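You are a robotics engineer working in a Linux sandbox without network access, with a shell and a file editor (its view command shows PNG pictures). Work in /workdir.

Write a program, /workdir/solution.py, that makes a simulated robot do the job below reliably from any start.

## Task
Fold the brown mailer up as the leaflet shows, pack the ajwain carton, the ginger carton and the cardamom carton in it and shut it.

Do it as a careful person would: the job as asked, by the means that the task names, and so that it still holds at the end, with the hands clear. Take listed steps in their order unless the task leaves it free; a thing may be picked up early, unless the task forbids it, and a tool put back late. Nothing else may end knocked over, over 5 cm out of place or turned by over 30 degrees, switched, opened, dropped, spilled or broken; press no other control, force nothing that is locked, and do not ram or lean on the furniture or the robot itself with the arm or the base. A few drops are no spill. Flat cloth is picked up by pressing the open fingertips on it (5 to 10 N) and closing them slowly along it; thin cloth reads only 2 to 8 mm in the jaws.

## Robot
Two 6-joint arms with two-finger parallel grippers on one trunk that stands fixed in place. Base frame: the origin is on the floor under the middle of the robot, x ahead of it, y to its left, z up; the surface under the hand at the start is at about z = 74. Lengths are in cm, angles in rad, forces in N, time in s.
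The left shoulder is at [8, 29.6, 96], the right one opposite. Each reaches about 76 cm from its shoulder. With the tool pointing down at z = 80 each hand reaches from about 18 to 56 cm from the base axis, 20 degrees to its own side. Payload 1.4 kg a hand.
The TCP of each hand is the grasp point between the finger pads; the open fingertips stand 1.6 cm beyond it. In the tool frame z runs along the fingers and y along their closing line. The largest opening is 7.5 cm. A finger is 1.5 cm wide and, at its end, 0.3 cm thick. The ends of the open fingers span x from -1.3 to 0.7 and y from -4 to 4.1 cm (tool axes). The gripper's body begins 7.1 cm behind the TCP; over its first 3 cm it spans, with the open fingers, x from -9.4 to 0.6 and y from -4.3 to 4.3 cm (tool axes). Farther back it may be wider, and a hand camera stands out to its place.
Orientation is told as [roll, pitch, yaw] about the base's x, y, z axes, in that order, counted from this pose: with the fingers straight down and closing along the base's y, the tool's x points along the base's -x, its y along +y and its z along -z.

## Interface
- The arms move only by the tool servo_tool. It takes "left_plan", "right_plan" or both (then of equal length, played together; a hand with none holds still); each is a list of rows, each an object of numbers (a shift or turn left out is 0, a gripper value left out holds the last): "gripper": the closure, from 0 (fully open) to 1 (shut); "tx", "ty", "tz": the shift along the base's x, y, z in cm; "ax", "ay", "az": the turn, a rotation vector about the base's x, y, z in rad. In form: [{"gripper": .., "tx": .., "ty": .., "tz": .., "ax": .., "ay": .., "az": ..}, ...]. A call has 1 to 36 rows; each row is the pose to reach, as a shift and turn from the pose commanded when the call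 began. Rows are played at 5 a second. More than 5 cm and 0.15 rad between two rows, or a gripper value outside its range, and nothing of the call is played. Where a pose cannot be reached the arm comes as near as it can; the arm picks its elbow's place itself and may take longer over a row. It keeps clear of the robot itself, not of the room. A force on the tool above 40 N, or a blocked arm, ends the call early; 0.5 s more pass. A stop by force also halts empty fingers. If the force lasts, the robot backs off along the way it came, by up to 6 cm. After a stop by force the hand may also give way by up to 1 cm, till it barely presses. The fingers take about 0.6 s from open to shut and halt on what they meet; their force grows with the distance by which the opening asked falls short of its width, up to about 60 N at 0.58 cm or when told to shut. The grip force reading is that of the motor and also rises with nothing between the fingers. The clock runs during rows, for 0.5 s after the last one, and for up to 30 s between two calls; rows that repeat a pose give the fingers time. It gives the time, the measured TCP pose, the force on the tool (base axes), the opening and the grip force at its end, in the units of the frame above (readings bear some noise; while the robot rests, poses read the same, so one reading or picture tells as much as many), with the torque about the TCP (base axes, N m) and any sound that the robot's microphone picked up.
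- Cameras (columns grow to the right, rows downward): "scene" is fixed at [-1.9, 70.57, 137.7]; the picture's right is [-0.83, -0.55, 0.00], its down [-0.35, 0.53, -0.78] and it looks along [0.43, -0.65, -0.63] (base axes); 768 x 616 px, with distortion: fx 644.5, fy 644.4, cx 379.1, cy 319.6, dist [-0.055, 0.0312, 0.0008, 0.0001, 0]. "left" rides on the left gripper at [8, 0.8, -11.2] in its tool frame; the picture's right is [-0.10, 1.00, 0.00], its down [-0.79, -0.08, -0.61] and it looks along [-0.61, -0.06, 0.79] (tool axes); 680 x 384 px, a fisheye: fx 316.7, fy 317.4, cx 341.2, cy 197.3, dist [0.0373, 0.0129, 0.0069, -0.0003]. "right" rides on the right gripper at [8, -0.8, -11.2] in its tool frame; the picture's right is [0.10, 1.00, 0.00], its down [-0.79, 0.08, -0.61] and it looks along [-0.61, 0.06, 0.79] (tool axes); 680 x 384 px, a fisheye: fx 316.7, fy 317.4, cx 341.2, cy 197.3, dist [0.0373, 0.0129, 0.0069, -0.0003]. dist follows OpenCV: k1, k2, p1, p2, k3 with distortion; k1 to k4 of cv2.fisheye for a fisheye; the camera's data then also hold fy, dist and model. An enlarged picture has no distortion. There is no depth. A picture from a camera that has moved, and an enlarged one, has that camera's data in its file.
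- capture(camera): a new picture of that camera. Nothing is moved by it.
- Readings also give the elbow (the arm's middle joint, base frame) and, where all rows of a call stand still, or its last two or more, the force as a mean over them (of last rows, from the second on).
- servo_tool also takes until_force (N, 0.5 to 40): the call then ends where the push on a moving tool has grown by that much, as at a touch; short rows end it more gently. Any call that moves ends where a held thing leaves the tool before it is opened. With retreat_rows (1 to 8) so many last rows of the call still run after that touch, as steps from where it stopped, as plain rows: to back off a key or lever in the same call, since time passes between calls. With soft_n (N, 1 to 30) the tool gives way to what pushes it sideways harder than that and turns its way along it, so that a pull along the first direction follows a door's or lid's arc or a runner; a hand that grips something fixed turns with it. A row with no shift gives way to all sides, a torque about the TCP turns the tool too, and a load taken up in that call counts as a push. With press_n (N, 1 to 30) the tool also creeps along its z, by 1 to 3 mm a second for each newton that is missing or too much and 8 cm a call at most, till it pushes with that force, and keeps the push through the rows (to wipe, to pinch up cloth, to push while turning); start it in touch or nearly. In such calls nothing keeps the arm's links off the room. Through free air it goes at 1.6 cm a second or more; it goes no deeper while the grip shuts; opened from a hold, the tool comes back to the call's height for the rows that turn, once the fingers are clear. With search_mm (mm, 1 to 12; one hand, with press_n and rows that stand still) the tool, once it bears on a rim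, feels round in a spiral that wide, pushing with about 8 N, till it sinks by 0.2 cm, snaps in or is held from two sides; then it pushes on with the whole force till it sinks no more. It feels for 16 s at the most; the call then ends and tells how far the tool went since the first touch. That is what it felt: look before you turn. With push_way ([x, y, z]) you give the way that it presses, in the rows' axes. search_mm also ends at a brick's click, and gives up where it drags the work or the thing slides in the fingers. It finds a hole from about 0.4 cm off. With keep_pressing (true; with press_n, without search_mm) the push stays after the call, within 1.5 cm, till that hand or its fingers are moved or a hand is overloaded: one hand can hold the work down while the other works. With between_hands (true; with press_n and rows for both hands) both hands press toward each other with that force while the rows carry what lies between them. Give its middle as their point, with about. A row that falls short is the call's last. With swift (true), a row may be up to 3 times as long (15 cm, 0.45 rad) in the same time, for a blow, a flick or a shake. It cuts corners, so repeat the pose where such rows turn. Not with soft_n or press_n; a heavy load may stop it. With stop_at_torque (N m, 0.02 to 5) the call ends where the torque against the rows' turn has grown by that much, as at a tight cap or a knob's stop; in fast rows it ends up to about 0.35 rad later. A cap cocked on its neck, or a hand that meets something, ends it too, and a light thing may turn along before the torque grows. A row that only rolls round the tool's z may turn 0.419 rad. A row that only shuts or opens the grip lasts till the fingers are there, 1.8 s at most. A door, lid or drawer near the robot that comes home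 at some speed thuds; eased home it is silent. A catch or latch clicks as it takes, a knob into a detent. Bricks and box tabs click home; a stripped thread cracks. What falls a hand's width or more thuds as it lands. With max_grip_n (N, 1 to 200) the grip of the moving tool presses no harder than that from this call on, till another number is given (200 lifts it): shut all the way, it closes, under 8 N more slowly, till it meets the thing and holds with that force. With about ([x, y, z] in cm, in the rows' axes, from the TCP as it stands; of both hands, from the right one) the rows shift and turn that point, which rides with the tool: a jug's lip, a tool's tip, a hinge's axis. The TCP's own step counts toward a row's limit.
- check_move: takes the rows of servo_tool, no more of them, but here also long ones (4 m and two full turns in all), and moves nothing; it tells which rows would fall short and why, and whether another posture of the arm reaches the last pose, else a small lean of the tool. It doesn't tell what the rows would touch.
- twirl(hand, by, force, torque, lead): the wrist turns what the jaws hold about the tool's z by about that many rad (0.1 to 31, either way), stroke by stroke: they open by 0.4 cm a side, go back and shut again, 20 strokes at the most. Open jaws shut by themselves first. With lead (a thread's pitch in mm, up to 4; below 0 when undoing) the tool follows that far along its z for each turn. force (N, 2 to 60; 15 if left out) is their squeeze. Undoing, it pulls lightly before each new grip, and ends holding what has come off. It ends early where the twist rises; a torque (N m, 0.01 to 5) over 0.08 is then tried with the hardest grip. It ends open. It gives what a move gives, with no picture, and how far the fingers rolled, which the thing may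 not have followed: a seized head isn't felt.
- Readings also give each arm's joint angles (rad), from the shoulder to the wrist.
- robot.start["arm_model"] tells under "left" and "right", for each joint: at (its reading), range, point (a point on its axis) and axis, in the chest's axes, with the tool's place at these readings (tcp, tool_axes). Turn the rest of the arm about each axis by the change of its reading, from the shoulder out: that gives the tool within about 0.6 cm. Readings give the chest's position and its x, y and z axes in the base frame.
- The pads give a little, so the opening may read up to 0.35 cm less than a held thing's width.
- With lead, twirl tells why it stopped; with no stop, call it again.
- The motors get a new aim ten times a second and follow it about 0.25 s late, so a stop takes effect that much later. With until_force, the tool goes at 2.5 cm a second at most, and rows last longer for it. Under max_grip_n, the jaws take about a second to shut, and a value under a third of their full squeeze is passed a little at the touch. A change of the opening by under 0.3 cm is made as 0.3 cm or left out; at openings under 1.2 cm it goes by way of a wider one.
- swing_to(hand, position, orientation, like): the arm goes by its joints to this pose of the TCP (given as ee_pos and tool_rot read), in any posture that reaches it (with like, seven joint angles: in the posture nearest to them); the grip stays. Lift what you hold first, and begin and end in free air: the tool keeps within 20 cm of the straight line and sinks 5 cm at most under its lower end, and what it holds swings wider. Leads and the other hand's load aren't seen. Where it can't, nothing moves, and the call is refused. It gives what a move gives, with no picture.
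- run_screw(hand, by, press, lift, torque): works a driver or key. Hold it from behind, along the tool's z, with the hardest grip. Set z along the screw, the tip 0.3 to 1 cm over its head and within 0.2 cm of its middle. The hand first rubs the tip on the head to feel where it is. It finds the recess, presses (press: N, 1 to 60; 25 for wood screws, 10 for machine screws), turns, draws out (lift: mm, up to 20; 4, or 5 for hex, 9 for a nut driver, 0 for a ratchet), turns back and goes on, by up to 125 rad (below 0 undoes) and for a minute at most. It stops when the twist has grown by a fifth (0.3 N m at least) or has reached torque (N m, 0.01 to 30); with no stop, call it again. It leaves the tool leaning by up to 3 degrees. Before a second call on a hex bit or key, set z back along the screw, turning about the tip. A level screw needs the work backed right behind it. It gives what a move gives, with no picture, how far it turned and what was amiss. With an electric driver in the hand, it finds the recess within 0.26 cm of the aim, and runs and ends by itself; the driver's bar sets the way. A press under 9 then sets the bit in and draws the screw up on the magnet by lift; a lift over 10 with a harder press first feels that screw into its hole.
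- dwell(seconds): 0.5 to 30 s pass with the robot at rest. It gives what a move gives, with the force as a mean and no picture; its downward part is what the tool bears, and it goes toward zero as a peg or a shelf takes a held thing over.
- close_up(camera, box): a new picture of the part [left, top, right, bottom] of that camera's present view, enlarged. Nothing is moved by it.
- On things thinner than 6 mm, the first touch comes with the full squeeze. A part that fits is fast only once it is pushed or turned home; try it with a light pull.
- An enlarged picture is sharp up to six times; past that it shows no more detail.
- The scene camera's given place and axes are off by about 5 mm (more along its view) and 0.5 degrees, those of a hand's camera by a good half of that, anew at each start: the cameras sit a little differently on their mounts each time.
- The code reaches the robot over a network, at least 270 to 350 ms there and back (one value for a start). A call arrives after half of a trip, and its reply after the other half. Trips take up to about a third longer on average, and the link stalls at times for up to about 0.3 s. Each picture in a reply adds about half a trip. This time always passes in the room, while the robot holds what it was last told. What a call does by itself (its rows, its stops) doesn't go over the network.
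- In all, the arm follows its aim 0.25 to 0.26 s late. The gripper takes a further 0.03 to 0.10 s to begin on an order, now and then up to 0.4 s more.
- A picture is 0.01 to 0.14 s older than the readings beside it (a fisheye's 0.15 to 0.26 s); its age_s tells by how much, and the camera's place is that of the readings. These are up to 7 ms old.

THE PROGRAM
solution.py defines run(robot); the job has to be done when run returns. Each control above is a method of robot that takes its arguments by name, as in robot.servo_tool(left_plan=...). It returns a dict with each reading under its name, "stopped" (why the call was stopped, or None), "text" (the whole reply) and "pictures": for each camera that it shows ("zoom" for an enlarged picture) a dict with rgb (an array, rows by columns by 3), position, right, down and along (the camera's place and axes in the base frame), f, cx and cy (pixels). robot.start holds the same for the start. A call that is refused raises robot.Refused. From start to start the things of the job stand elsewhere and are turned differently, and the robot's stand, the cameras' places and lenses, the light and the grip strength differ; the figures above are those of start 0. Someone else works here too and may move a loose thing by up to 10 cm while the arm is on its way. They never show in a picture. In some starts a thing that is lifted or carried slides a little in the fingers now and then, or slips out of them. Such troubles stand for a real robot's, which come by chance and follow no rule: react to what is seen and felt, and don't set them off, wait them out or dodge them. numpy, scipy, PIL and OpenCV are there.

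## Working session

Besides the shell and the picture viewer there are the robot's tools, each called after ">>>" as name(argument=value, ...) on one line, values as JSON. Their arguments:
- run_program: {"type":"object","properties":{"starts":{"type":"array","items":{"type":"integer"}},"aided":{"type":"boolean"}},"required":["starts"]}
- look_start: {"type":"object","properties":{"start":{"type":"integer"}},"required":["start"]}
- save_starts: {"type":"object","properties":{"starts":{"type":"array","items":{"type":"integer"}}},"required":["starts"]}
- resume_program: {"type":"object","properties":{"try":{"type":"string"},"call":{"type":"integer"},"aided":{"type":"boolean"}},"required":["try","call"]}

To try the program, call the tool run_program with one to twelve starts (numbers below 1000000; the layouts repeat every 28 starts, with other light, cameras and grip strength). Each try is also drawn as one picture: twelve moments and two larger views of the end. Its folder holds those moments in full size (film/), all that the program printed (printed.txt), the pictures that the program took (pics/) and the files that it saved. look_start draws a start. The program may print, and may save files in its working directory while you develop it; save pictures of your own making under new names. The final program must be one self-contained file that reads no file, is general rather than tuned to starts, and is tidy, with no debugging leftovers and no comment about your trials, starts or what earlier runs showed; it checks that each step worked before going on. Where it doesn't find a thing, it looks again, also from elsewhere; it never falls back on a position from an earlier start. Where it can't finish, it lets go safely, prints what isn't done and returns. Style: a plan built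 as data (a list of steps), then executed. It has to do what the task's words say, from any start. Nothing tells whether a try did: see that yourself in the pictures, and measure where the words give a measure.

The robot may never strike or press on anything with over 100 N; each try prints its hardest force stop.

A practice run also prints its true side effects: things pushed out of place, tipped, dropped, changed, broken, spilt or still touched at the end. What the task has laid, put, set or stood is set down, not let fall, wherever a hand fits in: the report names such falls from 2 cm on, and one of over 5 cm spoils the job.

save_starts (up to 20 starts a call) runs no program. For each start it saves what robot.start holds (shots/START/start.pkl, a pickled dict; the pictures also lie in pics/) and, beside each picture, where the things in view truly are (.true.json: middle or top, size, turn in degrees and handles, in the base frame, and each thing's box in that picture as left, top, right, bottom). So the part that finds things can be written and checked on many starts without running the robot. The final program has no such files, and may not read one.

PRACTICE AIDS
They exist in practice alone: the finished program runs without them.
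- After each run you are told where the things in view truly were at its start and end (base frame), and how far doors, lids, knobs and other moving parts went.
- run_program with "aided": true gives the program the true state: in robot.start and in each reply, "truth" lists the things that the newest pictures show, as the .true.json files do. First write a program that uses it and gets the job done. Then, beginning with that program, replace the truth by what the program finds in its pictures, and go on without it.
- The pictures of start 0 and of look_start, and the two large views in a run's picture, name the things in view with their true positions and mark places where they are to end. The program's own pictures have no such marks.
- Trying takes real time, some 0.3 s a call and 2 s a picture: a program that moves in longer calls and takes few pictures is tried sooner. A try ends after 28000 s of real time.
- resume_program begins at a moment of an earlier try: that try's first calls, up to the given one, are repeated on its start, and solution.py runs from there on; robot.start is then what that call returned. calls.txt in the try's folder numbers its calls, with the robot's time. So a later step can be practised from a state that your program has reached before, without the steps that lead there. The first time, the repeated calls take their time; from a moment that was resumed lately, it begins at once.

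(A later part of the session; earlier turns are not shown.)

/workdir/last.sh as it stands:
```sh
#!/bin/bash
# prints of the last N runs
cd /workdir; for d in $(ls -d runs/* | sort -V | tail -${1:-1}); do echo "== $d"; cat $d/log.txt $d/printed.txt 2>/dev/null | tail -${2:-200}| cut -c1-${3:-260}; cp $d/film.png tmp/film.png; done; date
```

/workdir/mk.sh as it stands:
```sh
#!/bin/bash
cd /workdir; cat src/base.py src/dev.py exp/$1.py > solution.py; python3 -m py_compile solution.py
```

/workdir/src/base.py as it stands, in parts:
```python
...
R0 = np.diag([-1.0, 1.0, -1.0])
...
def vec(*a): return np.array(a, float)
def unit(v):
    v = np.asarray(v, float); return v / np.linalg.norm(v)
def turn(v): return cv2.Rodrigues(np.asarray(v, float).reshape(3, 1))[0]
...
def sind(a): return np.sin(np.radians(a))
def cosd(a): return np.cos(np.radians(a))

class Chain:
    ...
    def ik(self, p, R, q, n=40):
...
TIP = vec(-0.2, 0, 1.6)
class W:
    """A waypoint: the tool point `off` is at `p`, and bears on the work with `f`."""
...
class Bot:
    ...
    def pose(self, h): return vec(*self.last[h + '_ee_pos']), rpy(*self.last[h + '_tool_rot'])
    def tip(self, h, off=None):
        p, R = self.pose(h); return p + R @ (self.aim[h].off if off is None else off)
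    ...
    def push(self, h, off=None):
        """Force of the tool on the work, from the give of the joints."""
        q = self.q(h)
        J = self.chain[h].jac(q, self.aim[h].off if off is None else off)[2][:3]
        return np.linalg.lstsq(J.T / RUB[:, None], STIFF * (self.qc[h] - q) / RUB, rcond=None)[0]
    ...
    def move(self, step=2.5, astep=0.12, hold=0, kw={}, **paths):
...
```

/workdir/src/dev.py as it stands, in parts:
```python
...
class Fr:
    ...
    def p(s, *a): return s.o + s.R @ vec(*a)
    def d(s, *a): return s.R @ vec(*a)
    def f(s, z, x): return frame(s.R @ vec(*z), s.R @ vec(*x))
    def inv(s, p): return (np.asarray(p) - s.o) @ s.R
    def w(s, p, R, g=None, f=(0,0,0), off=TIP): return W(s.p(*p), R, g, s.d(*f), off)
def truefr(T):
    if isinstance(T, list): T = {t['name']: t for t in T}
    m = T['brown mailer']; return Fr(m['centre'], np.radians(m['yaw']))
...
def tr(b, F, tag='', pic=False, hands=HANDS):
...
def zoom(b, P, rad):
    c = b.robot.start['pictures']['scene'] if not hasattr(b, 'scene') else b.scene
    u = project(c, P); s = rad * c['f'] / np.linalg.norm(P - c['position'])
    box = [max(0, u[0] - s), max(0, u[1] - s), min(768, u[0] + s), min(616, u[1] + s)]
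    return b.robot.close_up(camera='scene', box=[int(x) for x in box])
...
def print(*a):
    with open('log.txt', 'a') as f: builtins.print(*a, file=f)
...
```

```bash
cd /workdir && ./last.sh
```

```text
== runs/017_start23
a |l -2.9,-1.6,3.7 e0.1,0.4,0.7 P1.9,-0.3,-2.3 |r 5.0,-14.1,3.4 e0.0,0.4,0.4 P-1.6,0.2,-3.9
down |l -3.4,-1.9,0.2 e-0.4,0.1,-0.1 P0.7,-0.3,-21.9 |r 5.0,-14.1,3.4 e0.0,0.4,0.4 P-1.5,0.1,-3.7
tab |r 4.4,-14.6,0.1 e0.4,-0.3,0.1 P-1.7,0.5,-7.1
slide |r 4.6,-14.4,0.0 e0.6,-1.4,-0.0 P-1.1,4.3,-5.1
slide |r 4.6,-14.3,-0.0 e0.6,-2.3,-0.1 P-1.3,5.4,-5.6
slide |r 4.6,-13.3,-0.1 e0.6,-2.3,-0.1 P-1.3,5.5,-5.4
edge |l -3.4,-1.9,0.2 e-0.4,0.1,-0.1 P0.6,-0.4,-21.9 |r 4.5,-12.4,0.2 e0.5,0.9,0.2 P-2.6,9.8,-7.0
a8 M-0.1,0.4,-0.0 y2 t0 |r 3.4,-4.9,3.1 e-0.6,7.4,2.0 P1.5,-0.3,2.5
a16 M-0.1,0.4,-0.0 y2 t0 |r 3.4,-4.4,4.1 e-0.6,7.6,2.0 P1.9,-0.7,3.1
a24 M-0.1,0.4,-0.0 y2 t0 |r 3.8,-4.3,4.8 e-0.2,7.5,1.7 P1.3,-0.6,2.8
a32 M-0.1,0.4,-0.0 y2 t0 |r 4.0,-4.2,5.3 e-0.0,7.0,1.3 P1.6,-1.1,3.2
a40 M-0.1,0.4,-0.0 y2 t0 |r 4.3,-4.3,5.6 e0.3,6.3,0.8 P1.3,-0.8,2.8
a50 M-0.1,0.4,-0.0 y2 t0 |r 4.4,-4.1,6.4 e0.4,5.7,0.7 P0.4,-0.2,0.5
a60 M-0.1,0.4,-0.0 y2 t0 |r 4.8,-4.2,6.4 e0.8,4.6,-0.0 P0.3,-0.4,0.6
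a70 M-0.1,0.4,-0.0 y2 t0 |r 5.0,-4.3,6.3 e1.0,3.3,-0.7 P0.4,-0.5,0.7
a80 M-0.1,0.4,-0.0 y2 t0 |r 5.2,-4.4,5.9 e1.2,1.9,-1.4 P0.5,-0.6,1.2
rel M-0.1,0.4,-0.0 y2 t0 |r 4.0,-15.0,10.9 e0.0,-0.0,-0.1 P-0.1,0.1,0.2
10s M-0.1,0.4,-0.0 y2 t0 |r 4.0,-15.1,10.9 e0.0,-0.1,-0.1 P0.0,0.1,0.5
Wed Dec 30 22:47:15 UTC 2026
```

```bash
cd /workdir && cat > exp/e10.py <<'E'
def run(robot):
    b=Bot(robot); F=truefr(robot.start['truth']); Rh=['right']
    Rl=F.f((0.6,-0.0,-1),(0,-1,0))
    Rr=lambda t:F.f((-0.3,sind(t),-cosd(t)),(1,0,0))
    off=TIP+(0.6,3.75,0)
    if (Rr(0)@off-Rr(0)@TIP)@F.d(0,1,0)>0: off=TIP+(0.6,-3.75,0)
    A=lambda v,w,f=(0,0,0),t=10:F.w((5,v,w),Rr(t),0,f,off)
    b.move(left=[F.w((-4,-2,18),Rl,1),F.w((-4,-2,3),Rl)],right=[A(-14,18),A(-14.3,3)]); tr(b,F,'a')
    b.move(left=[F.w((-4,-2,.3),Rl),F.w((-4,-2,.3),Rl,f=(0,0,-22))],step=1,hold=1); tr(b,F,'down')
    b.move(right=[A(-14.3,1),A(-14.3,0,(0,0,-3))],step=1,hold=1); z=F.inv(b.tip('right'))[2]; tr(b,F,'tab',hands=Rh)
    for v in (-12.5,-11.5): b.move(right=[A(v,z,(0,3,-2))],step=.5); tr(b,F,'slide',hands=Rh)
    v,z=F.inv(b.tip('right'))[1:]
    b.move(right=[A(v,z,(0,9,-2))],step=.5,hold=1); T=tr(b,F,'edge',True); v,z=F.inv(b.tip('right'))[1:]
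    zoom(b,F.p(3,-10,3),8)
    def arc(a,N=9,P=0):
        P=min(2,a/8)
        return A(v+7.25*(1-cosd(a)),z+7.25*sind(a),(0,N*cosd(a)+P*sind(a),-N*sind(a)+P*cosd(a)))
    for a in (8,16,24,32,40,50,60,70,80):
        b.move(right=[arc(a-4),arc(a)],step=.5); T=tr(b,F,f'a{a}',hands=Rh)
    zoom(b,F.p(0,-6,3),14)
    b.move(right=[A(-7,11),A(-15,11)],step=1); tr(b,F,'rel',hands=Rh)
    b.last=robot.dwell(seconds=10); T=tr(b,F,'10s',True,hands=Rh)
E
./mk.sh e10
```

```text
(no output)
```

>>> run_program(starts=[23], aided=true)

```text
start 23: the program ran to its end; ended at 46 s after 21 calls; force stops 0; side effects: mailer is still touched; picture: runs/018_start23/film.png
truly, at the start (base frame, cm): brown mailer middle [43.7, -6.1, 74.1], turned -81.0 degrees; ajwain carton middle [53.4, 18.2, 74.8], turned 136.0 degrees; brown mailer inside top [44.1, -6.0, 74.3], turned -81.0 degrees; ginger carton middle [44.7, 37.7, 74.8], turned 56.0 degrees; cardamom carton middle [42.5, -41.9, 74.8], turned -119.0 degrees; brown mailer left front ear middle [32.7, 4.3, 74.1], turned to -0.0 degrees (shut 90.0, open 0.0); brown mailer left inner wall middle [40.3, 15.1, 74.1], turned to 0.0 degrees (shut 90.0, open 0.0); brown mailer left wall top middle [40.9, 11.2, 74.1], turned to 0.0 degrees (shut 90.0, open 0.0); brown mailer left outer wall middle [41.6, 7.3, 74.1], turned to -0.0 degrees (shut 90.0, open 0.0); brown mailer front wall middle [34.6, -7.6, 74.1], turned to 0.0 degrees (shut 90.0, open 0.0); brown mailer right front ear middle [36.6, -19.4, 74.1], turned to -0.0 degrees (shut 90.0, open 0.0); brown mailer right outer wall middle [45.9, -19.4, 74.1], turned to -0.0 degrees (shut 90.0, open 0.0); brown mailer left back ear middle [50.8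, 7.3, 74.1], turned to 0.0 degrees (shut 90.0, open 0.0); brown mailer right wall top middle [46.6, -23.3, 74.1], turned to 0.0 degrees (shut 90.0, open 0.0); brown mailer right inner wall middle [47.2, -27.2, 74.1], turned to 0.0 degrees (shut 90.0, open 0.0); brown mailer back wall middle [52.9, -4.6, 74.1], turned to -0.0 degrees (shut 90.0, open 0.0)
truly, at the end (base frame, cm): brown mailer middle [44.5, -5.6, 74.1], turned -77.0 degrees; ajwain carton middle [53.4, 18.2, 74.8], turned 136.0 degrees; brown mailer inside top [44.9, -5.6, 74.3], turned -77.0 degrees; ginger carton middle [44.7, 37.7, 74.8], turned 56.0 degrees; cardamom carton middle [42.5, -41.9, 74.8], turned -119.0 degrees; brown mailer left outer wall middle [41.5, 7.5, 74.2], turned to 0.0 degrees (shut 90.0, open 0.0); brown mailer front wall middle [35.5, -7.7, 74.2], turned to 1.1 degrees (shut 90.0, open 0.0); brown mailer left front ear middle [32.9, 4.0, 74.2], turned to 0.0 degrees (shut 90.0, open 0.0); brown mailer back wall middle [53.6, -3.5, 74.2], turned to 0.0 degrees (shut 90.0, open 0.0); brown mailer left wall top middle [40.6, 11.4, 74.2], turned to -0.0 degrees (shut 90.0, open 0.0); brown mailer left back ear middle [50.8, 8.1, 74.2], turned to 0.0 degrees (shut 90.0, open 0.0); brown mailer right front ear middle [38.3, -19.4, 74.2], turned to 0.0 degrees (shut 90.0, open 0.0); brown mailer left inner wall middle [39.7, 15.2, 74.2], turned to -0.0 degrees (shut 90.0, open 0.0); brown mailer right outer wall middle [47.6, -18.8, 74.2], turned to 0.0 degrees (shut 90.0, open 0.0); brown mailer right back ear middle [56.2, -15.3, 74.2], turned to 0.1 degrees (shut 90.0, open 0.0); brown mailer lid middle [62.5, -1.5, 74.2], turned to -0.0 degrees (shut 90.0, open 0.0)
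truly, parts that move: brown mailer left front ear turns from 90 (shut) to 0 (open) degrees: -0 at the start, -0 to -0 on the way, 0 at the end; brown mailer left inner wall turns from 90 (shut) to 0 (open) degrees: 0 at the start, 0 to 0 on the way, -0 at the end; brown mailer left wall top turns from 90 (shut) to 0 (open) degrees: 0 at the start, 0 to 0 on the way, -0 at the end; brown mailer left outer wall turns from 90 (shut) to 0 (open) degrees: -0 at the start, -0 to -0 on the way, 0 at the end; brown mailer front wall turns from 90 (shut) to 0 (open) degrees: 0 at the start, 0 to 1.1 on the way, 1.1 at the end; brown mailer right front ear turns from 90 (shut) to 0 (open) degrees: -0 at the start, -0 to -0 on the way, 0 at the end; brown mailer right outer wall turns from 90 (shut) to 0 (open) degrees: -0 at the start, -0 to -0 on the way, 0 at the end; brown mailer left back ear turns from 90 (shut) to 0 (open) degrees: 0 at the start, 0 to 0 on the way, 0 at the end
```

```bash
cd /workdir && ./last.sh
```

```text
== runs/018_start23
a |l -4.0,-1.5,3.6 e-0.0,0.5,0.6 P1.2,-0.6,-1.2 |r 4.9,-14.0,3.4 e-0.1,0.3,0.4 P-0.8,0.7,-4.9
down |l -4.4,-1.9,0.2 e-0.4,0.1,-0.1 P0.8,-0.2,-21.8 |r 4.9,-14.0,3.4 e-0.1,0.3,0.4 P-0.8,0.8,-5.0
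tab |r 5.1,-14.5,0.2 e0.1,-0.2,0.2 P-0.6,0.7,-5.7
slide M-0.1,0.1,-0.0 y1 t0 |r 5.1,-12.7,0.2 e0.1,-0.2,0.0 P-0.2,3.4,-3.0
slide M-0.1,0.1,-0.0 y1 t0 |r 5.2,-12.7,0.2 e0.2,-1.2,0.0 P0.1,4.2,-3.2
edge M-0.1,0.1,-0.0 y1 t0 |l -4.4,-1.9,0.2 e-0.4,0.1,-0.1 P0.8,-0.3,-21.9 |r 5.2,-12.5,0.2 e0.2,0.2,0.1 P-0.6,9.6,-4.4
a8 M-0.4,0.9,-0.0 y4 t0 F=1 |r 3.7,-5.8,3.5 e-1.3,6.7,2.2 P0.6,0.8,0.6
a16 M-0.4,0.9,-0.0 y4 t0 |r 3.9,-5.4,4.2 e-1.1,6.9,1.9 P1.2,-1.5,4.6
a24 M-0.4,0.9,-0.0 y4 t0 |r 4.1,-5.4,4.8 e-0.9,6.5,1.7 P1.1,-1.8,4.7
a32 M-0.4,0.9,-0.0 y4 t0 |r 4.3,-5.5,5.3 e-0.7,5.9,1.2 P0.7,-1.0,3.4
a40 M-0.4,0.9,-0.0 y4 t0 |r 4.5,-5.4,5.8 e-0.5,5.4,0.9 P0.7,-1.2,3.2
a50 M-0.4,0.9,-0.0 y4 t0 |r 4.7,-5.4,6.6 e-0.3,4.6,0.8 P0.1,0.0,-0.3
a60 M-0.4,0.9,-0.0 y4 t0 |r 5.0,-5.3,6.7 e-0.0,3.6,0.2 P0.2,-0.4,0.3
a70 M-0.4,0.9,-0.0 y4 t0 |r 5.3,-5.5,6.6 e0.3,2.3,-0.4 P-0.1,-0.1,-0.2
a80 M-0.4,0.9,-0.0 y4 t0 |r 5.4,-5.5,6.4 e0.4,1.0,-1.0 P-0.0,-0.4,0.0
rel M-0.4,0.9,-0.0 y4 t0 |r 5.0,-15.0,10.9 e0.0,0.0,-0.1 P0.2,0.1,0.3
10s M-0.4,0.9,-0.0 y4 t0 |r 5.0,-15.0,10.9 e-0.0,-0.0,-0.1 P0.2,0.2,0.3
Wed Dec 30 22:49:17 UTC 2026
```

```bash
cd /workdir && cat > exp/e11.py <<'E'
def run(robot):
    b=Bot(robot); F=truefr(robot.start['truth']); L=['left']
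    Rr=F.f((-0.3,0,-1),(0.5,-1,0))
    Rt=lambda t:F.f((sind(t),0,-cosd(t)),(0,-1,0)); off=TIP+(0,3.75,0)
    A=lambda u,w,f=(0,0,0),t=10:F.w((u,0,w),Rt(t),0,f,off)
    b.move(right=[F.w((5,0,18),Rr,0),F.w((4,0,4),Rr)],left=[A(-26,18),A(-26,4)]); tr(b,F,'a')
    b.move(right=[F.w((4,0,1.2),Rr),F.w((4,0,1.2),Rr,f=(0,0,-22))],step=1,hold=1); tr(b,F,'down')
    b.move(left=[A(-26,1),A(-26,0,(0,0,-3))],step=1,hold=1); z=F.inv(b.tip('left'))[2]
    b.move(left=[A(-24,z,(3,0,-2))],step=.5); tr(b,F,'slide',hands=L)
    u,_,z=F.inv(b.tip('left'))
    b.move(left=[A(u,z,(6,0,-1))],step=.5); tr(b,F,'edge',hands=L)
    u,_,z=F.inv(b.tip('left'))
    def arc(a,N=6):
        P=min(1,a/15); r=15.2-a/60
        return A(u+15.2-r*cosd(a),z+r*sind(a),(N*cosd(a)+P*sind(a),0,-N*sind(a)+P*cosd(a)))
    for a in (6,12,18,24,30,36,42,48,54,60):
        b.move(left=[arc(a-3),arc(a)],step=.5); T=tr(b,F,f'a{a}',hands=L)
    zoom(b,F.p(-14,0,6),14)
    p=F.inv(b.tip('left'))
    b.move(left=[A(p[0],p[2]),A(p[0]-3,p[2]+5)],step=1); tr(b,F,'rel',hands=L)
    b.move(left=[A(-28,p[2]+3)],step=2); tr(b,F,'rel',hands=L)
    for i in range(3): b.last=robot.dwell(seconds=5); T=tr(b,F,'5s',i==2,hands=L)
E
./mk.sh e11
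```

```text
(no output)
```

>>> run_program(starts=[10], aided=true)

```text
start 10: the program ran to its end; ended at 51 s after 22 calls; force stops 0; side effects: mailer is still touched; picture: runs/019_start10/film.png
truly, at the start (base frame, cm): brown mailer middle [39.7, -3.9, 74.1], turned -90.0 degrees; ajwain carton middle [54.0, 22.6, 74.8], turned 70.0 degrees; brown mailer inside top [40.1, -3.9, 74.3], turned -90.0 degrees; ginger carton middle [53.2, 43.0, 74.8], turned -74.0 degrees; cardamom carton middle [31.2, -36.4, 74.8], turned -90.0 degrees; brown mailer right front ear middle [30.6, -15.9, 74.1], turned to -0.0 degrees (shut 90.0, open 0.0); brown mailer front wall middle [30.4, -3.9, 74.1], turned to -0.0 degrees (shut 90.0, open 0.0); brown mailer right outer wall middle [39.8, -17.4, 74.1], turned to -0.0 degrees (shut 90.0, open 0.0); brown mailer right wall top middle [39.8, -21.4, 74.1], turned to 0.0 degrees (shut 90.0, open 0.0); brown mailer left front ear middle [30.4, 8.1, 74.1], turned to -0.0 degrees (shut 90.0, open 0.0); brown mailer right inner wall middle [39.8, -25.3, 74.1], turned to 0.0 degrees (shut 90.0, open 0.0); brown mailer left inner wall middle [39.6, 17.5, 74.1], turned to 0.0 degrees (shut 90.0, open 0.0); brown mailer left wall top middle [39.6, 13.6, 74.1], turned to 0.0 degrees (shut 90.0, open 0.0); brown mailer right back ear middle [48.9, -15.8, 74.1], turned to 0.0 degrees (shut 90.0, open 0.0); brown mailer back wall middle [49.0, -3.8, 74.1], turned to -0.0 degrees (shut 90.0, open 0.0); brown mailer left outer wall middle [39.6, 9.6, 74.1], turned to -0.0 degrees (shut 90.0, open 0.0)
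truly, at the end (base frame, cm): brown mailer middle [39.7, -3.9, 74.1], turned -90.0 degrees; ajwain carton middle [54.0, 22.6, 74.8], turned 70.0 degrees; brown mailer inside top [40.1, -3.9, 74.3], turned -90.0 degrees; ginger carton middle [53.2, 43.0, 74.8], turned -74.0 degrees; cardamom carton middle [31.2, -36.4, 74.8], turned -90.0 degrees; brown mailer right outer wall middle [39.8, -17.4, 74.1], turned to 0.0 degrees (shut 90.0, open 0.0); brown mailer front wall middle [30.4, -3.9, 74.2], turned to 0.0 degrees (shut 90.0, open 0.0); brown mailer back wall middle [49.0, -3.8, 74.1], turned to 0.0 degrees (shut 90.0, open 0.0); brown mailer right front ear middle [30.6, -16.0, 74.1], turned to 0.0 degrees (shut 90.0, open 0.0); brown mailer right back ear middle [48.9, -15.8, 74.1], turned to 0.0 degrees (shut 90.0, open 0.0); brown mailer right wall top middle [39.8, -21.4, 74.1], turned to -0.0 degrees (shut 90.0, open 0.0); brown mailer left inner wall middle [39.5, 17.5, 74.2], turned to 0.3 degrees (shut 90.0, open 0.0); brown mailer right inner wall middle [39.8, -25.3, 74.1], turned to -0.0 degrees (shut 90.0, open 0.0); brown mailer left outer wall middle [39.6, 9.6, 74.1], turned to -0.0 degrees (shut 90.0, open 0.0); brown mailer left wall top middle [39.6, 13.6, 74.2], turned to 0.2 degrees (shut 90.0, open 0.0); brown mailer left front ear middle [30.4, 8.1, 74.2], turned to -0.0 degrees (shut 90.0, open 0.0)
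truly, parts that move: brown mailer right front ear turns from 90 (shut) to 0 (open) degrees: -0 at the start, -0 to -0 on the way, 0 at the end; brown mailer front wall turns from 90 (shut) to 0 (open) degrees: -0 at the start, -0 to -0 on the way, 0 at the end; brown mailer right outer wall turns from 90 (shut) to 0 (open) degrees: -0 at the start, -0 to -0 on the way, 0 at the end; brown mailer right wall top turns from 90 (shut) to 0 (open) degrees: 0 at the start, 0 to 0 on the way, -0 at the end; brown mailer left front ear turns from 90 (shut) to 0 (open) degrees: -0 at the start, -0 to -0 on the way, -0 at the end; brown mailer right inner wall turns from 90 (shut) to 0 (open) degrees: 0 at the start, 0 to 0 on the way, -0 at the end; brown mailer left inner wall turns from 90 (shut) to 0 (open) degrees: 0 at the start, 0 to 2.1 on the way, 0.3 at the end; brown mailer left wall top turns from 90 (shut) to 0 (open) degrees: 0 at the start, 0 to 2.2 on the way, 0.2 at the end
```

```bash
cd /workdir && ./last.sh
```

```text
== runs/019_start10
a |l -25.9,0.2,4.5 e0.1,0.2,0.5 P0.1,-0.1,-2.6 |r 4.0,0.5,4.4 e-0.0,0.5,0.4 P-0.9,-0.2,-2.5
down |l -26.0,0.2,4.5 e0.0,0.2,0.5 P0.1,-0.1,-2.7 |r 4.6,0.1,1.1 e0.6,0.1,-0.1 P-1.2,-0.3,-21.9
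slide |l -24.1,-0.2,-0.1 e-0.1,-0.2,0.0 P2.7,0.2,-1.1
edge |l -24.0,-0.2,-0.1 e0.1,-0.2,0.0 P5.7,0.2,-0.6
a6 lo=1 lt=2 li=2 |l -24.0,-0.2,0.9 e-0.1,-0.2,-0.6 P5.9,-0.2,4.1
a12 lo=-0 lt=0 li=0 |l -20.9,-0.3,2.7 e2.5,-0.3,-0.4 P0.6,0.4,3.2
a18 |l -20.4,-0.0,4.1 e2.6,-0.0,-0.4 P0.1,-0.1,3.6
a24 |l -19.7,-0.1,5.3 e2.6,-0.1,-0.6 P-0.1,0.1,3.5
a30 |l -19.0,-0.1,6.5 e2.5,-0.1,-0.8 P-0.2,0.1,3.3
a36 |l -18.2,-0.1,7.6 e2.5,-0.1,-0.9 P-0.6,0.0,3.4
a42 |l -17.2,-0.1,8.6 e2.4,-0.1,-1.0 P-0.6,0.2,2.9
a48 |l -16.2,-0.0,9.8 e2.2,-0.0,-0.9 P-0.3,0.2,1.3
a54 |l -15.2,-0.0,10.8 e2.0,-0.0,-0.8 P-0.3,0.1,0.7
a60 |l -14.2,0.0,11.6 e1.8,0.0,-0.6 P-0.3,-0.2,-0.0
rel |l -17.1,-0.3,15.9 e0.1,-0.3,-0.7 P-0.3,0.4,3.2
rel |l -28.2,-0.2,14.4 e-0.2,-0.2,-0.2 P0.4,0.4,0.2
5s |l -28.2,-0.2,14.4 e-0.2,-0.2,-0.2 P0.4,0.4,0.2
5s |l -28.2,-0.2,14.4 e-0.2,-0.2,-0.2 P0.4,0.4,0.2
5s |l -28.2,-0.2,14.4 e-0.2,-0.2,-0.2 P0.4,0.4,0.2
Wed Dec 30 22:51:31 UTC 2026
```

```bash
cd /workdir && cat > exp/e12.py <<'E'
def edge(b):
    T={t['name']:t for t in b.last['truth']}
    a=np.cumsum([T['brown mailer left '+n]['now'] for n in ('outer wall','wall top','inner wall')])
    return float(vec(7.3,.68,7.2)@sind(a))
def run(robot):
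    b=Bot(robot); F=truefr(robot.start['truth']); L=['left']
    Rr=F.f((-0.3,0,-1),(0.5,-1,0)); off=TIP+(0,3.75,0)
    b.move(right=[F.w((5,0,18),Rr,0),F.w((4,0,4),Rr)],left=[F.w((-22,0,15),F.f((0,0,-1),(0,-1,0)),0)])
    b.move(right=[F.w((4,0,1.2),Rr),F.w((4,0,1.2),Rr,f=(0,0,-22))],step=1,hold=1); tr(b,F,'down')
    for t,yaw,roll,N in [(10,0,0,6),(3,0,0,6),(10,15,8,6),(10,15,8,9),(10,-15,-8,6),(18,15,8,6),(10,15,-8,6),(10,-15,8,6),(6,30,5,6)]:
        R=F.f((sind(t),sind(roll),-cosd(t)),(sind(yaw),-cosd(yaw),0))
        A=lambda u,w,f=(0,0,0):F.w((u,0,w),R,0,f,off)
        b.move(left=[A(-26,4),A(-26,1.5),A(-26,0,(0,0,-3))],hold=1); z=F.inv(b.tip('left'))[2]
        b.move(left=[A(-24,z,(3,0,-3))],step=.5); u,_,z=F.inv(b.tip('left'))
        b.move(left=[A(u,z,(N,0,-2))],step=.5); u,_,z=F.inv(b.tip('left')); P=b.push('left')@F.R
        b.move(left=[A(u,z+.5,(N,0,2)),A(u+.2,z+2.5,(N,0,2))],step=.5); o=''
        for i in range(5):
            o+=f' {F.inv(b.tip("left"))[2]-z:.2f}/{edge(b):.2f}'
            if edge(b)<.5: break
            b.last=robot.dwell(seconds=1.5)
        print(t,yaw,roll,N,np.round((u,z),2),np.round(P,1),o,np.round(b.push('left')@F.R,1))
        b.move(left=[A(u,z+3),A(-27,4)]); tr(b,F,'  rel',hands=[])
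E
./mk.sh e12
```

```text
(no output)
```

>>> run_program(starts=[10], aided=true)

```text
start 10: the program ran to its end; ended at 171 s after 81 calls; force stops 0; side effects: mailer is still touched; picture: runs/020_start10/film.png
truly, at the start (base frame, cm): brown mailer middle [39.7, -3.9, 74.1], turned -90.0 degrees; ajwain carton middle [54.0, 22.6, 74.8], turned 70.0 degrees; brown mailer inside top [40.1, -3.9, 74.3], turned -90.0 degrees; ginger carton middle [53.2, 43.0, 74.8], turned -74.0 degrees; cardamom carton middle [31.2, -36.4, 74.8], turned -90.0 degrees; brown mailer right front ear middle [30.6, -15.9, 74.1], turned to -0.0 degrees (shut 90.0, open 0.0); brown mailer front wall middle [30.4, -3.9, 74.1], turned to -0.0 degrees (shut 90.0, open 0.0); brown mailer right outer wall middle [39.8, -17.4, 74.1], turned to -0.0 degrees (shut 90.0, open 0.0); brown mailer right wall top middle [39.8, -21.4, 74.1], turned to 0.0 degrees (shut 90.0, open 0.0); brown mailer left front ear middle [30.4, 8.1, 74.1], turned to -0.0 degrees (shut 90.0, open 0.0); brown mailer right inner wall middle [39.8, -25.3, 74.1], turned to 0.0 degrees (shut 90.0, open 0.0); brown mailer left inner wall middle [39.6, 17.5, 74.1], turned to 0.0 degrees (shut 90.0, open 0.0); brown mailer left wall top middle [39.6, 13.6, 74.1], turned to 0.0 degrees (shut 90.0, open 0.0); brown mailer right back ear middle [48.9, -15.8, 74.1], turned to 0.0 degrees (shut 90.0, open 0.0); brown mailer back wall middle [49.0, -3.8, 74.1], turned to -0.0 degrees (shut 90.0, open 0.0); brown mailer left outer wall middle [39.6, 9.6, 74.1], turned to -0.0 degrees (shut 90.0, open 0.0)
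truly, at the end (base frame, cm): brown mailer middle [39.7, -4.2, 74.1], turned -89.0 degrees; ajwain carton middle [54.0, 22.6, 74.8], turned 70.0 degrees; brown mailer inside top [40.1, -4.2, 74.3], turned -89.0 degrees; ginger carton middle [53.2, 43.0, 74.8], turned -74.0 degrees; cardamom carton middle [31.2, -36.4, 74.8], turned -90.0 degrees; brown mailer left inner wall middle [39.5, 17.2, 74.2], turned to 0.4 degrees (shut 90.0, open 0.0); brown mailer left wall top middle [39.6, 13.3, 74.2], turned to 0.2 degrees (shut 90.0, open 0.0); brown mailer right outer wall middle [39.9, -17.7, 74.2], turned to 0.0 degrees (shut 90.0, open 0.0); brown mailer front wall middle [30.5, -4.3, 74.2], turned to 0.0 degrees (shut 90.0, open 0.0); brown mailer back wall middle [49.0, -4.1, 74.1], turned to 0.0 degrees (shut 90.0, open 0.0); brown mailer right front ear middle [30.7, -16.3, 74.2], turned to 0.0 degrees (shut 90.0, open 0.0); brown mailer right back ear middle [49.0, -16.1, 74.2], turned to 0.0 degrees (shut 90.0, open 0.0); brown mailer left outer wall middle [39.6, 9.3, 74.2], turned to 0.0 degrees (shut 90.0, open 0.0); brown mailer right wall top middle [39.9, -21.6, 74.2], turned to -0.0 degrees (shut 90.0, open 0.0); brown mailer left back ear middle [48.8, 8.0, 74.2], turned to 0.0 degrees (shut 90.0, open 0.0); brown mailer right inner wall middle [39.9, -25.6, 74.2], turned to -0.0 degrees (shut 90.0, open 0.0)
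truly, parts that move: brown mailer right front ear turns from 90 (shut) to 0 (open) degrees: -0 at the start, -0 to -0 on the way, 0 at the end; brown mailer front wall turns from 90 (shut) to 0 (open) degrees: -0 at the start, -0 to -0 on the way, 0 at the end; brown mailer right outer wall turns from 90 (shut) to 0 (open) degrees: -0 at the start, -0 to -0 on the way, 0 at the end; brown mailer right wall top turns from 90 (shut) to 0 (open) degrees: 0 at the start, 0 to 0 on the way, -0 at the end; brown mailer left front ear turns from 90 (shut) to 0 (open) degrees: -0 at the start, -0 to -0 on the way, 0 at the end; brown mailer right inner wall turns from 90 (shut) to 0 (open) degrees: 0 at the start, 0 to 0 on the way, -0 at the end; brown mailer left inner wall turns from 90 (shut) to 0 (open) degrees: 0 at the start, 0 to 10 on the way, 0.4 at the end; brown mailer left wall top turns from 90 (shut) to 0 (open) degrees: 0 at the start, -0.1 to 9.9 on the way, 0.2 at the end
```

```bash
cd /workdir && ./last.sh
```

```text
== runs/020_start10
down |l -22.1,-0.3,15.1 e-0.1,-0.3,0.1 P-0.2,0.2,0.6 |r 4.6,0.2,1.0 e0.6,0.2,-0.2 P-1.4,-0.4,-21.9
10 0 0 6 [-24.01  -0.08] [ 5.8  0.1 -1.8]  2.36/2.32 2.38/2.33 2.39/2.35 2.41/2.37 2.60/-0.00 [0.5 0.5 2.6]
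  rel
3 0 0 6 [-23.89  -0.05] [ 5.6 -0.2 -0.8]  2.37/2.30 2.38/2.33 2.39/2.35 2.41/2.36 2.42/2.38 [ 6.  -0.1  2.5]
  rel
10 15 8 6 [-24.34   0.05] [ 5.9  0.1 -1.6]  2.38/2.34 2.38/2.36 2.40/2.38 2.41/2.40 2.42/2.41 [6.  0.3 2. ]
  rel
10 15 8 9 [-24.15   0.08] [ 8.7  0.1 -1.8]  2.48/2.48 2.49/2.49 2.50/2.52 2.51/2.54 2.52/2.55 [8.7 0.1 2.1]
  rel M0.2,-0.0,-0.0 y0 t0
10 -15 -8 6 [-23.82  -0.11] [ 5.4 -0.2 -1.5]  2.42/2.44 2.50/2.53 2.51/2.54 2.52/2.56 2.53/2.56 [ 5.9 -0.2  1.3]
  rel M0.2,-0.0,-0.0 y1 t0
18 15 8 6 [-24.28   0.03] [ 5.6  0.4 -2.6]  2.38/2.37 2.39/2.38 2.40/2.39 2.42/2.42 2.43/2.42 [5.8 0.4 1.5]
  rel M0.2,-0.0,-0.0 y1 t0
10 15 -8 6 [-24.    -0.22] [ 5.6 -0.3 -1.7]  2.47/0.00 [0.2 0.5 3.4]
  rel M0.2,-0.0,-0.0 y1 t0
10 -15 8 6 [-23.72   0.32] [ 5.1  0.5 -2.5]  2.67/0.18 [ 0.8 -0.1  3. ]
  rel M0.2,-0.0,-0.0 y1 t0
6 30 5 6 [-24.32  -0.06] [ 5.8 -0.1 -1.5]  2.39/2.50 2.40/2.53 2.41/2.54 2.42/2.55 2.44/2.58 [6.  0.1 1.8]
  rel M0.3,-0.0,-0.0 y1 t0
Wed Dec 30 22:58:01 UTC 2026
```

```bash
cd /workdir && cat > exp/e11.py <<'E'
def run(robot):
    b=Bot(robot); F=truefr(robot.start['truth']); L=['left']
    Rr=F.f((-0.3,0,-1),(0.5,-1,0)); off=TIP+(0.7,3.75,0)
    R=F.f((sind(10),sind(8),-1),(sind(20),-cosd(20),0))
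    A=lambda u,w,f=(0,0,0):F.w((u,0,w),R,0,f,off)
    b.move(right=[F.w((5,0,18),Rr,0),F.w((4,0,4),Rr)],left=[A(-26,18),A(-26,4)]); tr(b,F,'a')
    b.move(right=[F.w((4,0,1.2),Rr),F.w((4,0,1.2),Rr,f=(0,0,-22))],step=1,hold=1); tr(b,F,'down')
    b.move(left=[A(-26,1),A(-26,0,(0,0,-3))],step=1,hold=1); z=F.inv(b.tip('left'))[2]
    b.move(left=[A(-24,z,(3,0,-3))],step=.5); tr(b,F,'slide',hands=L)
    u,_,z=F.inv(b.tip('left'))
    b.move(left=[A(u,z,(6,0,-2))],step=.5); tr(b,F,'edge',hands=L)
    u,_,z=F.inv(b.tip('left'))
    def arc(a,N=6):
        P=2; r=15.2-a/60
        return A(u+15.2-r*cosd(a),z+r*sind(a),(N*cosd(a)+P*sind(a),0,-N*sind(a)+P*cosd(a)))
    for a in (6,12,18,24,30,36,42,48,54,60):
        b.move(left=[arc(a-3),arc(a)],step=.5); T=tr(b,F,f'a{a}',hands=L)
    zoom(b,F.p(-14,0,6),14)
    p=F.inv(b.tip('left'))
    b.move(left=[A(p[0],p[2]),A(p[0]-3,p[2]+5)],step=1); tr(b,F,'rel',hands=L)
    b.move(left=[A(-28,p[2]+3)],step=2); tr(b,F,'rel',hands=L)
    for i in range(3): b.last=robot.dwell(seconds=5); T=tr(b,F,'5s',i==2,hands=L)
E
./mk.sh e11
```

```text
(no output)
```

>>> run_program(starts=[10], aided=true)

```text
start 10: the program ran to its end; ended at 51 s after 22 calls; force stops 0; side effects: mailer is still touched; picture: runs/021_start10/film.png
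truly, at the start (base frame, cm): brown mailer middle [39.7, -3.9, 74.1], turned -90.0 degrees; ajwain carton middle [54.0, 22.6, 74.8], turned 70.0 degrees; brown mailer inside top [40.1, -3.9, 74.3], turned -90.0 degrees; ginger carton middle [53.2, 43.0, 74.8], turned -74.0 degrees; cardamom carton middle [31.2, -36.4, 74.8], turned -90.0 degrees; brown mailer right front ear middle [30.6, -15.9, 74.1], turned to -0.0 degrees (shut 90.0, open 0.0); brown mailer front wall middle [30.4, -3.9, 74.1], turned to -0.0 degrees (shut 90.0, open 0.0); brown mailer right outer wall middle [39.8, -17.4, 74.1], turned to -0.0 degrees (shut 90.0, open 0.0); brown mailer right wall top middle [39.8, -21.4, 74.1], turned to 0.0 degrees (shut 90.0, open 0.0); brown mailer left front ear middle [30.4, 8.1, 74.1], turned to -0.0 degrees (shut 90.0, open 0.0); brown mailer right inner wall middle [39.8, -25.3, 74.1], turned to 0.0 degrees (shut 90.0, open 0.0); brown mailer left inner wall middle [39.6, 17.5, 74.1], turned to 0.0 degrees (shut 90.0, open 0.0); brown mailer left wall top middle [39.6, 13.6, 74.1], turned to 0.0 degrees (shut 90.0, open 0.0); brown mailer right back ear middle [48.9, -15.8, 74.1], turned to 0.0 degrees (shut 90.0, open 0.0); brown mailer back wall middle [49.0, -3.8, 74.1], turned to -0.0 degrees (shut 90.0, open 0.0); brown mailer left outer wall middle [39.6, 9.6, 74.1], turned to -0.0 degrees (shut 90.0, open 0.0)
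truly, at the end (base frame, cm): brown mailer middle [39.7, -3.9, 74.1], turned -90.0 degrees; ajwain carton middle [54.0, 22.6, 74.8], turned 70.0 degrees; brown mailer inside top [40.1, -3.9, 74.3], turned -90.0 degrees; ginger carton middle [53.2, 43.0, 74.8], turned -74.0 degrees; cardamom carton middle [31.2, -36.4, 74.8], turned -90.0 degrees; brown mailer right outer wall middle [39.8, -17.4, 74.1], turned to 0.0 degrees (shut 90.0, open 0.0); brown mailer front wall middle [30.4, -3.9, 74.2], turned to 0.0 degrees (shut 90.0, open 0.0); brown mailer back wall middle [49.0, -3.8, 74.1], turned to 0.0 degrees (shut 90.0, open 0.0); brown mailer right front ear middle [30.6, -16.0, 74.2], turned to 0.0 degrees (shut 90.0, open 0.0); brown mailer right back ear middle [48.9, -15.8, 74.2], turned to 0.0 degrees (shut 90.0, open 0.0); brown mailer right wall top middle [39.8, -21.4, 74.1], turned to -0.0 degrees (shut 90.0, open 0.0); brown mailer left inner wall middle [39.5, 17.4, 75.2], turned to 4.9 degrees (shut 90.0, open 0.0); brown mailer right inner wall middle [39.8, -25.3, 74.1], turned to -0.0 degrees (shut 90.0, open 0.0); brown mailer left outer wall middle [39.6, 9.6, 74.1], turned to -0.0 degrees (shut 90.0, open 0.0); brown mailer left wall top middle [39.6, 13.6, 74.2], turned to 10.4 degrees (shut 90.0, open 0.0); brown mailer left front ear middle [30.4, 8.1, 74.2], turned to -0.0 degrees (shut 90.0, open 0.0)
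truly, parts that move: brown mailer right front ear turns from 90 (shut) to 0 (open) degrees: -0 at the start, -0 to -0 on the way, 0 at the end; brown mailer front wall turns from 90 (shut) to 0 (open) degrees: -0 at the start, -0 to -0 on the way, 0 at the end; brown mailer right outer wall turns from 90 (shut) to 0 (open) degrees: -0 at the start, -0 to -0 on the way, 0 at the end; brown mailer right wall top turns from 90 (shut) to 0 (open) degrees: 0 at the start, 0 to 0 on the way, -0 at the end; brown mailer left front ear turns from 90 (shut) to 0 (open) degrees: -0 at the start, -0 to -0 on the way, -0 at the end; brown mailer right inner wall turns from 90 (shut) to 0 (open) degrees: 0 at the start, 0 to 0 on the way, -0 at the end; brown mailer left inner wall turns from 90 (shut) to 0 (open) degrees: 0 at the start, 0 to 20.8 on the way, 4.9 at the end; brown mailer left wall top turns from 90 (shut) to 0 (open) degrees: 0 at the start, 0 to 26.6 on the way, 10.4 at the end
```

```bash
cd /workdir && ./last.sh
```

```text
== runs/021_start10
a |l -26.0,0.3,4.6 e-0.0,0.3,0.6 P0.9,0.1,-3.0 |r 4.1,0.5,4.5 e0.1,0.5,0.5 P-0.9,-0.3,-2.5
down |l -26.1,0.2,4.5 e-0.1,0.2,0.5 P0.9,0.2,-3.2 |r 4.6,0.2,1.0 e0.6,0.2,-0.2 P-1.3,-0.4,-21.7
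slide |l -24.3,-0.2,-0.0 e-0.3,-0.2,0.0 P3.1,0.1,-2.8
edge |l -24.2,-0.1,-0.0 e0.1,-0.1,0.0 P5.7,0.1,-1.9
a6 lo=2 lt=2 li=2 |l -24.1,-0.1,1.2 e-0.1,-0.1,-0.4 P5.8,-0.4,4.4
a12 lt=10 li=9 |l -23.7,-0.1,2.9 e-0.1,-0.1,-0.2 P5.9,-0.3,3.0
a18 lo=1 lt=17 li=16 |l -23.0,-0.1,4.3 e0.2,-0.1,-0.3 P5.7,-0.2,2.0
a24 lt=27 li=21 |l -21.9,-0.1,5.6 e0.6,-0.1,-0.4 P4.5,-0.4,2.8
a30 lt=10 li=5 |l -19.6,-0.4,7.1 e2.1,-0.4,-0.3 P1.4,0.4,1.8
a36 |l -18.3,-0.2,8.0 e2.6,-0.2,-0.5 P-0.2,-0.0,2.8
a42 |l -17.2,-0.2,9.0 e2.6,-0.2,-0.7 P-0.9,-0.1,3.1
a48 |l -16.3,-0.3,9.9 e2.4,-0.3,-0.8 P-0.8,-0.1,3.0
a54 |l -15.2,-0.2,10.8 e2.2,-0.2,-0.7 P-0.6,-0.2,2.2
a60 |l -14.1,-0.2,11.8 e2.0,-0.2,-0.4 P-0.4,-0.3,0.5
rel |l -17.2,-0.2,16.1 e-0.1,-0.2,-0.8 P-0.4,-0.1,3.8
rel |l -28.1,-0.1,14.7 e-0.1,-0.1,-0.2 P0.2,0.3,0.3
5s |l -28.1,-0.1,14.7 e-0.1,-0.1,-0.2 P0.2,0.3,0.3
5s |l -28.1,-0.2,14.7 e-0.1,-0.2,-0.2 P0.2,0.3,0.3
5s |l -28.1,-0.2,14.7 e-0.1,-0.2,-0.2 P0.2,0.3,0.4
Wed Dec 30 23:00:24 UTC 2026
```

```bash
cd /workdir && python3 - <<'E'
import json,glob
for s in range(28):
    T={}
    for f in glob.glob(f'shots/{s}/pics/*.true.json'):
        d=json.load(open(f)); d=d if isinstance(d,list) else d.get('things',d)
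        for t in d: T[t['name']]=t
    o=f'{s:2d}'
    for n in ('brown mailer','ajwain carton','ginger carton','cardamom carton'):
        t=T.get(n); o+=f" | {t['centre'][0]:.0f},{t['centre'][1]:.0f},{t['yaw']:.0f}" if t else ' | -'
    print(o,[n for n in T if 'mailer' not in n and 'carton' not in n])
E
ls tmp
```

```text
 0 | 44,2,-68 | 26,30,24 | 31,40,-130 | 35,-32,28 []
 1 | 43,9,59 | 39,38,-61 | 54,40,123 | 49,-19,157 []
 2 | 45,12,-80 | 51,43,-30 | 64,38,135 | 56,-38,-46 []
 3 | 30,4,-116 | 25,31,170 | 33,45,-22 | 33,-19,129 []
 4 | 46,2,-133 | 41,31,73 | 66,34,-157 | 33,-29,112 []
 5 | 41,2,-111 | 35,28,58 | 48,36,94 | 44,-29,-123 []
 6 | 28,-7,-103 | 29,32,-86 | 57,11,-139 | 26,-42,-148 []
 7 | 31,-8,-69 | 25,24,-93 | 47,31,-130 | 25,-35,-76 []
 8 | 43,9,-155 | 39,32,-172 | 27,26,-125 | 46,-37,-54 []
 9 | 48,15,-170 | 34,38,-82 | 52,40,172 | 52,-26,143 []
10 | 40,-4,-90 | 54,23,70 | 53,43,-74 | 31,-36,-90 []
11 | 37,6,-65 | 42,42,-5 | 40,33,-4 | 37,-37,104 []
12 | 36,-17,-45 | 37,28,44 | 51,23,-146 | 38,-43,104 []
13 | 36,8,134 | 34,38,-171 | 50,32,-145 | 48,-34,0 []
14 | 36,-8,-61 | 32,27,167 | 57,28,-66 | 42,-37,128 []
15 | 43,12,48 | 32,45,-98 | 42,48,-37 | 44,-16,-113 []
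16 | 46,-9,46 | 37,27,-123 | 55,28,41 | 42,-46,-150 []
17 | 42,-2,-95 | 40,36,-95 | 58,40,38 | 52,-38,-41 []
18 | 33,0,-112 | 57,19,146 | 36,33,143 | 43,-29,168 []
19 | 42,3,-17 | 39,42,155 | 58,37,127 | 42,-30,-180 []
20 | 43,3,80 | 27,44,95 | 47,36,40 | 22,-18,54 []
21 | 44,-10,-24 | 23,13,24 | 25,34,-61 | 22,-41,-121 []
22 | 40,2,-138 | 28,28,-50 | 45,31,22 | 62,-30,51 []
23 | 44,-6,-81 | 53,18,136 | 45,38,56 | 42,-42,-119 []
24 | 46,8,-48 | 44,50,76 | 55,43,-143 | 48,-17,147 []
25 | 41,17,-145 | 27,42,64 | 46,42,-140 | 31,-22,-80 []
26 | 44,14,97 | 31,45,-176 | 50,44,136 | 46,-28,-74 []
27 | 41,-10,-107 | 38,19,-127 | 43,34,73 | 44,-40,81 []
a.jpg
film.png
fitk.py
g.py
geo.py
m0.jpg
m1.jpg
mont.py
mz.py
o2.py
ortho.py
```

```bash
cd /workdir && cat tmp/geo.py | head -40; cat > exp/e13.py <<'E'
def run(robot):
    b=Bot(robot); F=truefr(robot.start['truth']); rng=np.random.default_rng(1); D=[]
    c=F.p(0,3,0)
    for h,s in (('left',1),('right',-1)):
        home=b.aim[h]; o='right' if s>0 else 'left'
        b.move(step=4,**{o:[W((28,-38*s,98),R0,0)]})
        for i in range(13):
            for _ in range(200):
                tipp=vec(rng.uniform(28,50),s*rng.uniform(-5,28),74+rng.uniform(7,22))
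                R=turn((s*rng.uniform(-.7,.1),0,0))@turn((0,rng.uniform(-.5,.2),0))@turn((0,0,-s*rng.uniform(-.5,1.7)))@R0
                q,m=b.chain[h].ik(tipp-R@TIP,R,b.q(h),100)
                cam=tipp+R@vec(8,0,-12.8); al=R@vec(-.61,0,.79)
                if m<.05 and (np.abs(q-b.chain[h].lim.T).min()>.15) and unit(c-cam)@al>.85 and cam[0]>25 and cam[2]>86: break
            b.move(step=4,hold=1,**{h:[W(tipp,R,0)]})
            r=robot.capture(camera=h); b.last=r
            D.append(dict(h=h,q=b.q(h),qc=b.qc[h],pose=b.pose(h),pic=r['pictures'][h]))
    pickle.dump(dict(D=D,model=robot.start['arm_model'],truth=robot.start['truth'],start=robot.start['pictures']),open('cal.pkl','wb'))
E
./mk.sh e13
```

```text
import json,numpy as np,cv2
acc={}
for s in range(28):
    t={}
    for c in ['scene','left','right']:
        for x in json.load(open(f'shots/{s}/pics/000_{c}.true.json'))['things']: t[x['name']]=x
    m=t['brown mailer']; 
    # refine yaw through far parts
    y=np.radians(m['yaw'])
    R=np.array([[np.cos(y),np.sin(y)],[-np.sin(y),np.cos(y)]])
    for n,x in t.items():
        if 'pivot' in x:
            row=list(R@(np.array(x['pivot'][:2])-m['centre'][:2]))+list(R@(np.array(x['centre'][:2])-m['centre'][:2]))+list(R@np.array(x['axis'][:2]))
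            row+=list(R@(np.array(x['handles'][0][:2])-m['centre'][:2])) if 'handles' in x else [0,0]
            acc.setdefault(n,[]).append(row)
for n in sorted(acc): print(n[13:].ljust(18),len(acc[n]),np.round(np.mean(acc[n],0),2))
import pickle
for s in range(0,28):
    d=pickle.load(open(f'shots/{s}/start.pkl','rb')); p=d['pictures']['scene']
    print(s,d['left_ee_pos'],d['right_ee_pos'],d['chest position'],p['position'],p['f'],p['rgb'].shape,d['pictures']['left']['f'])
```

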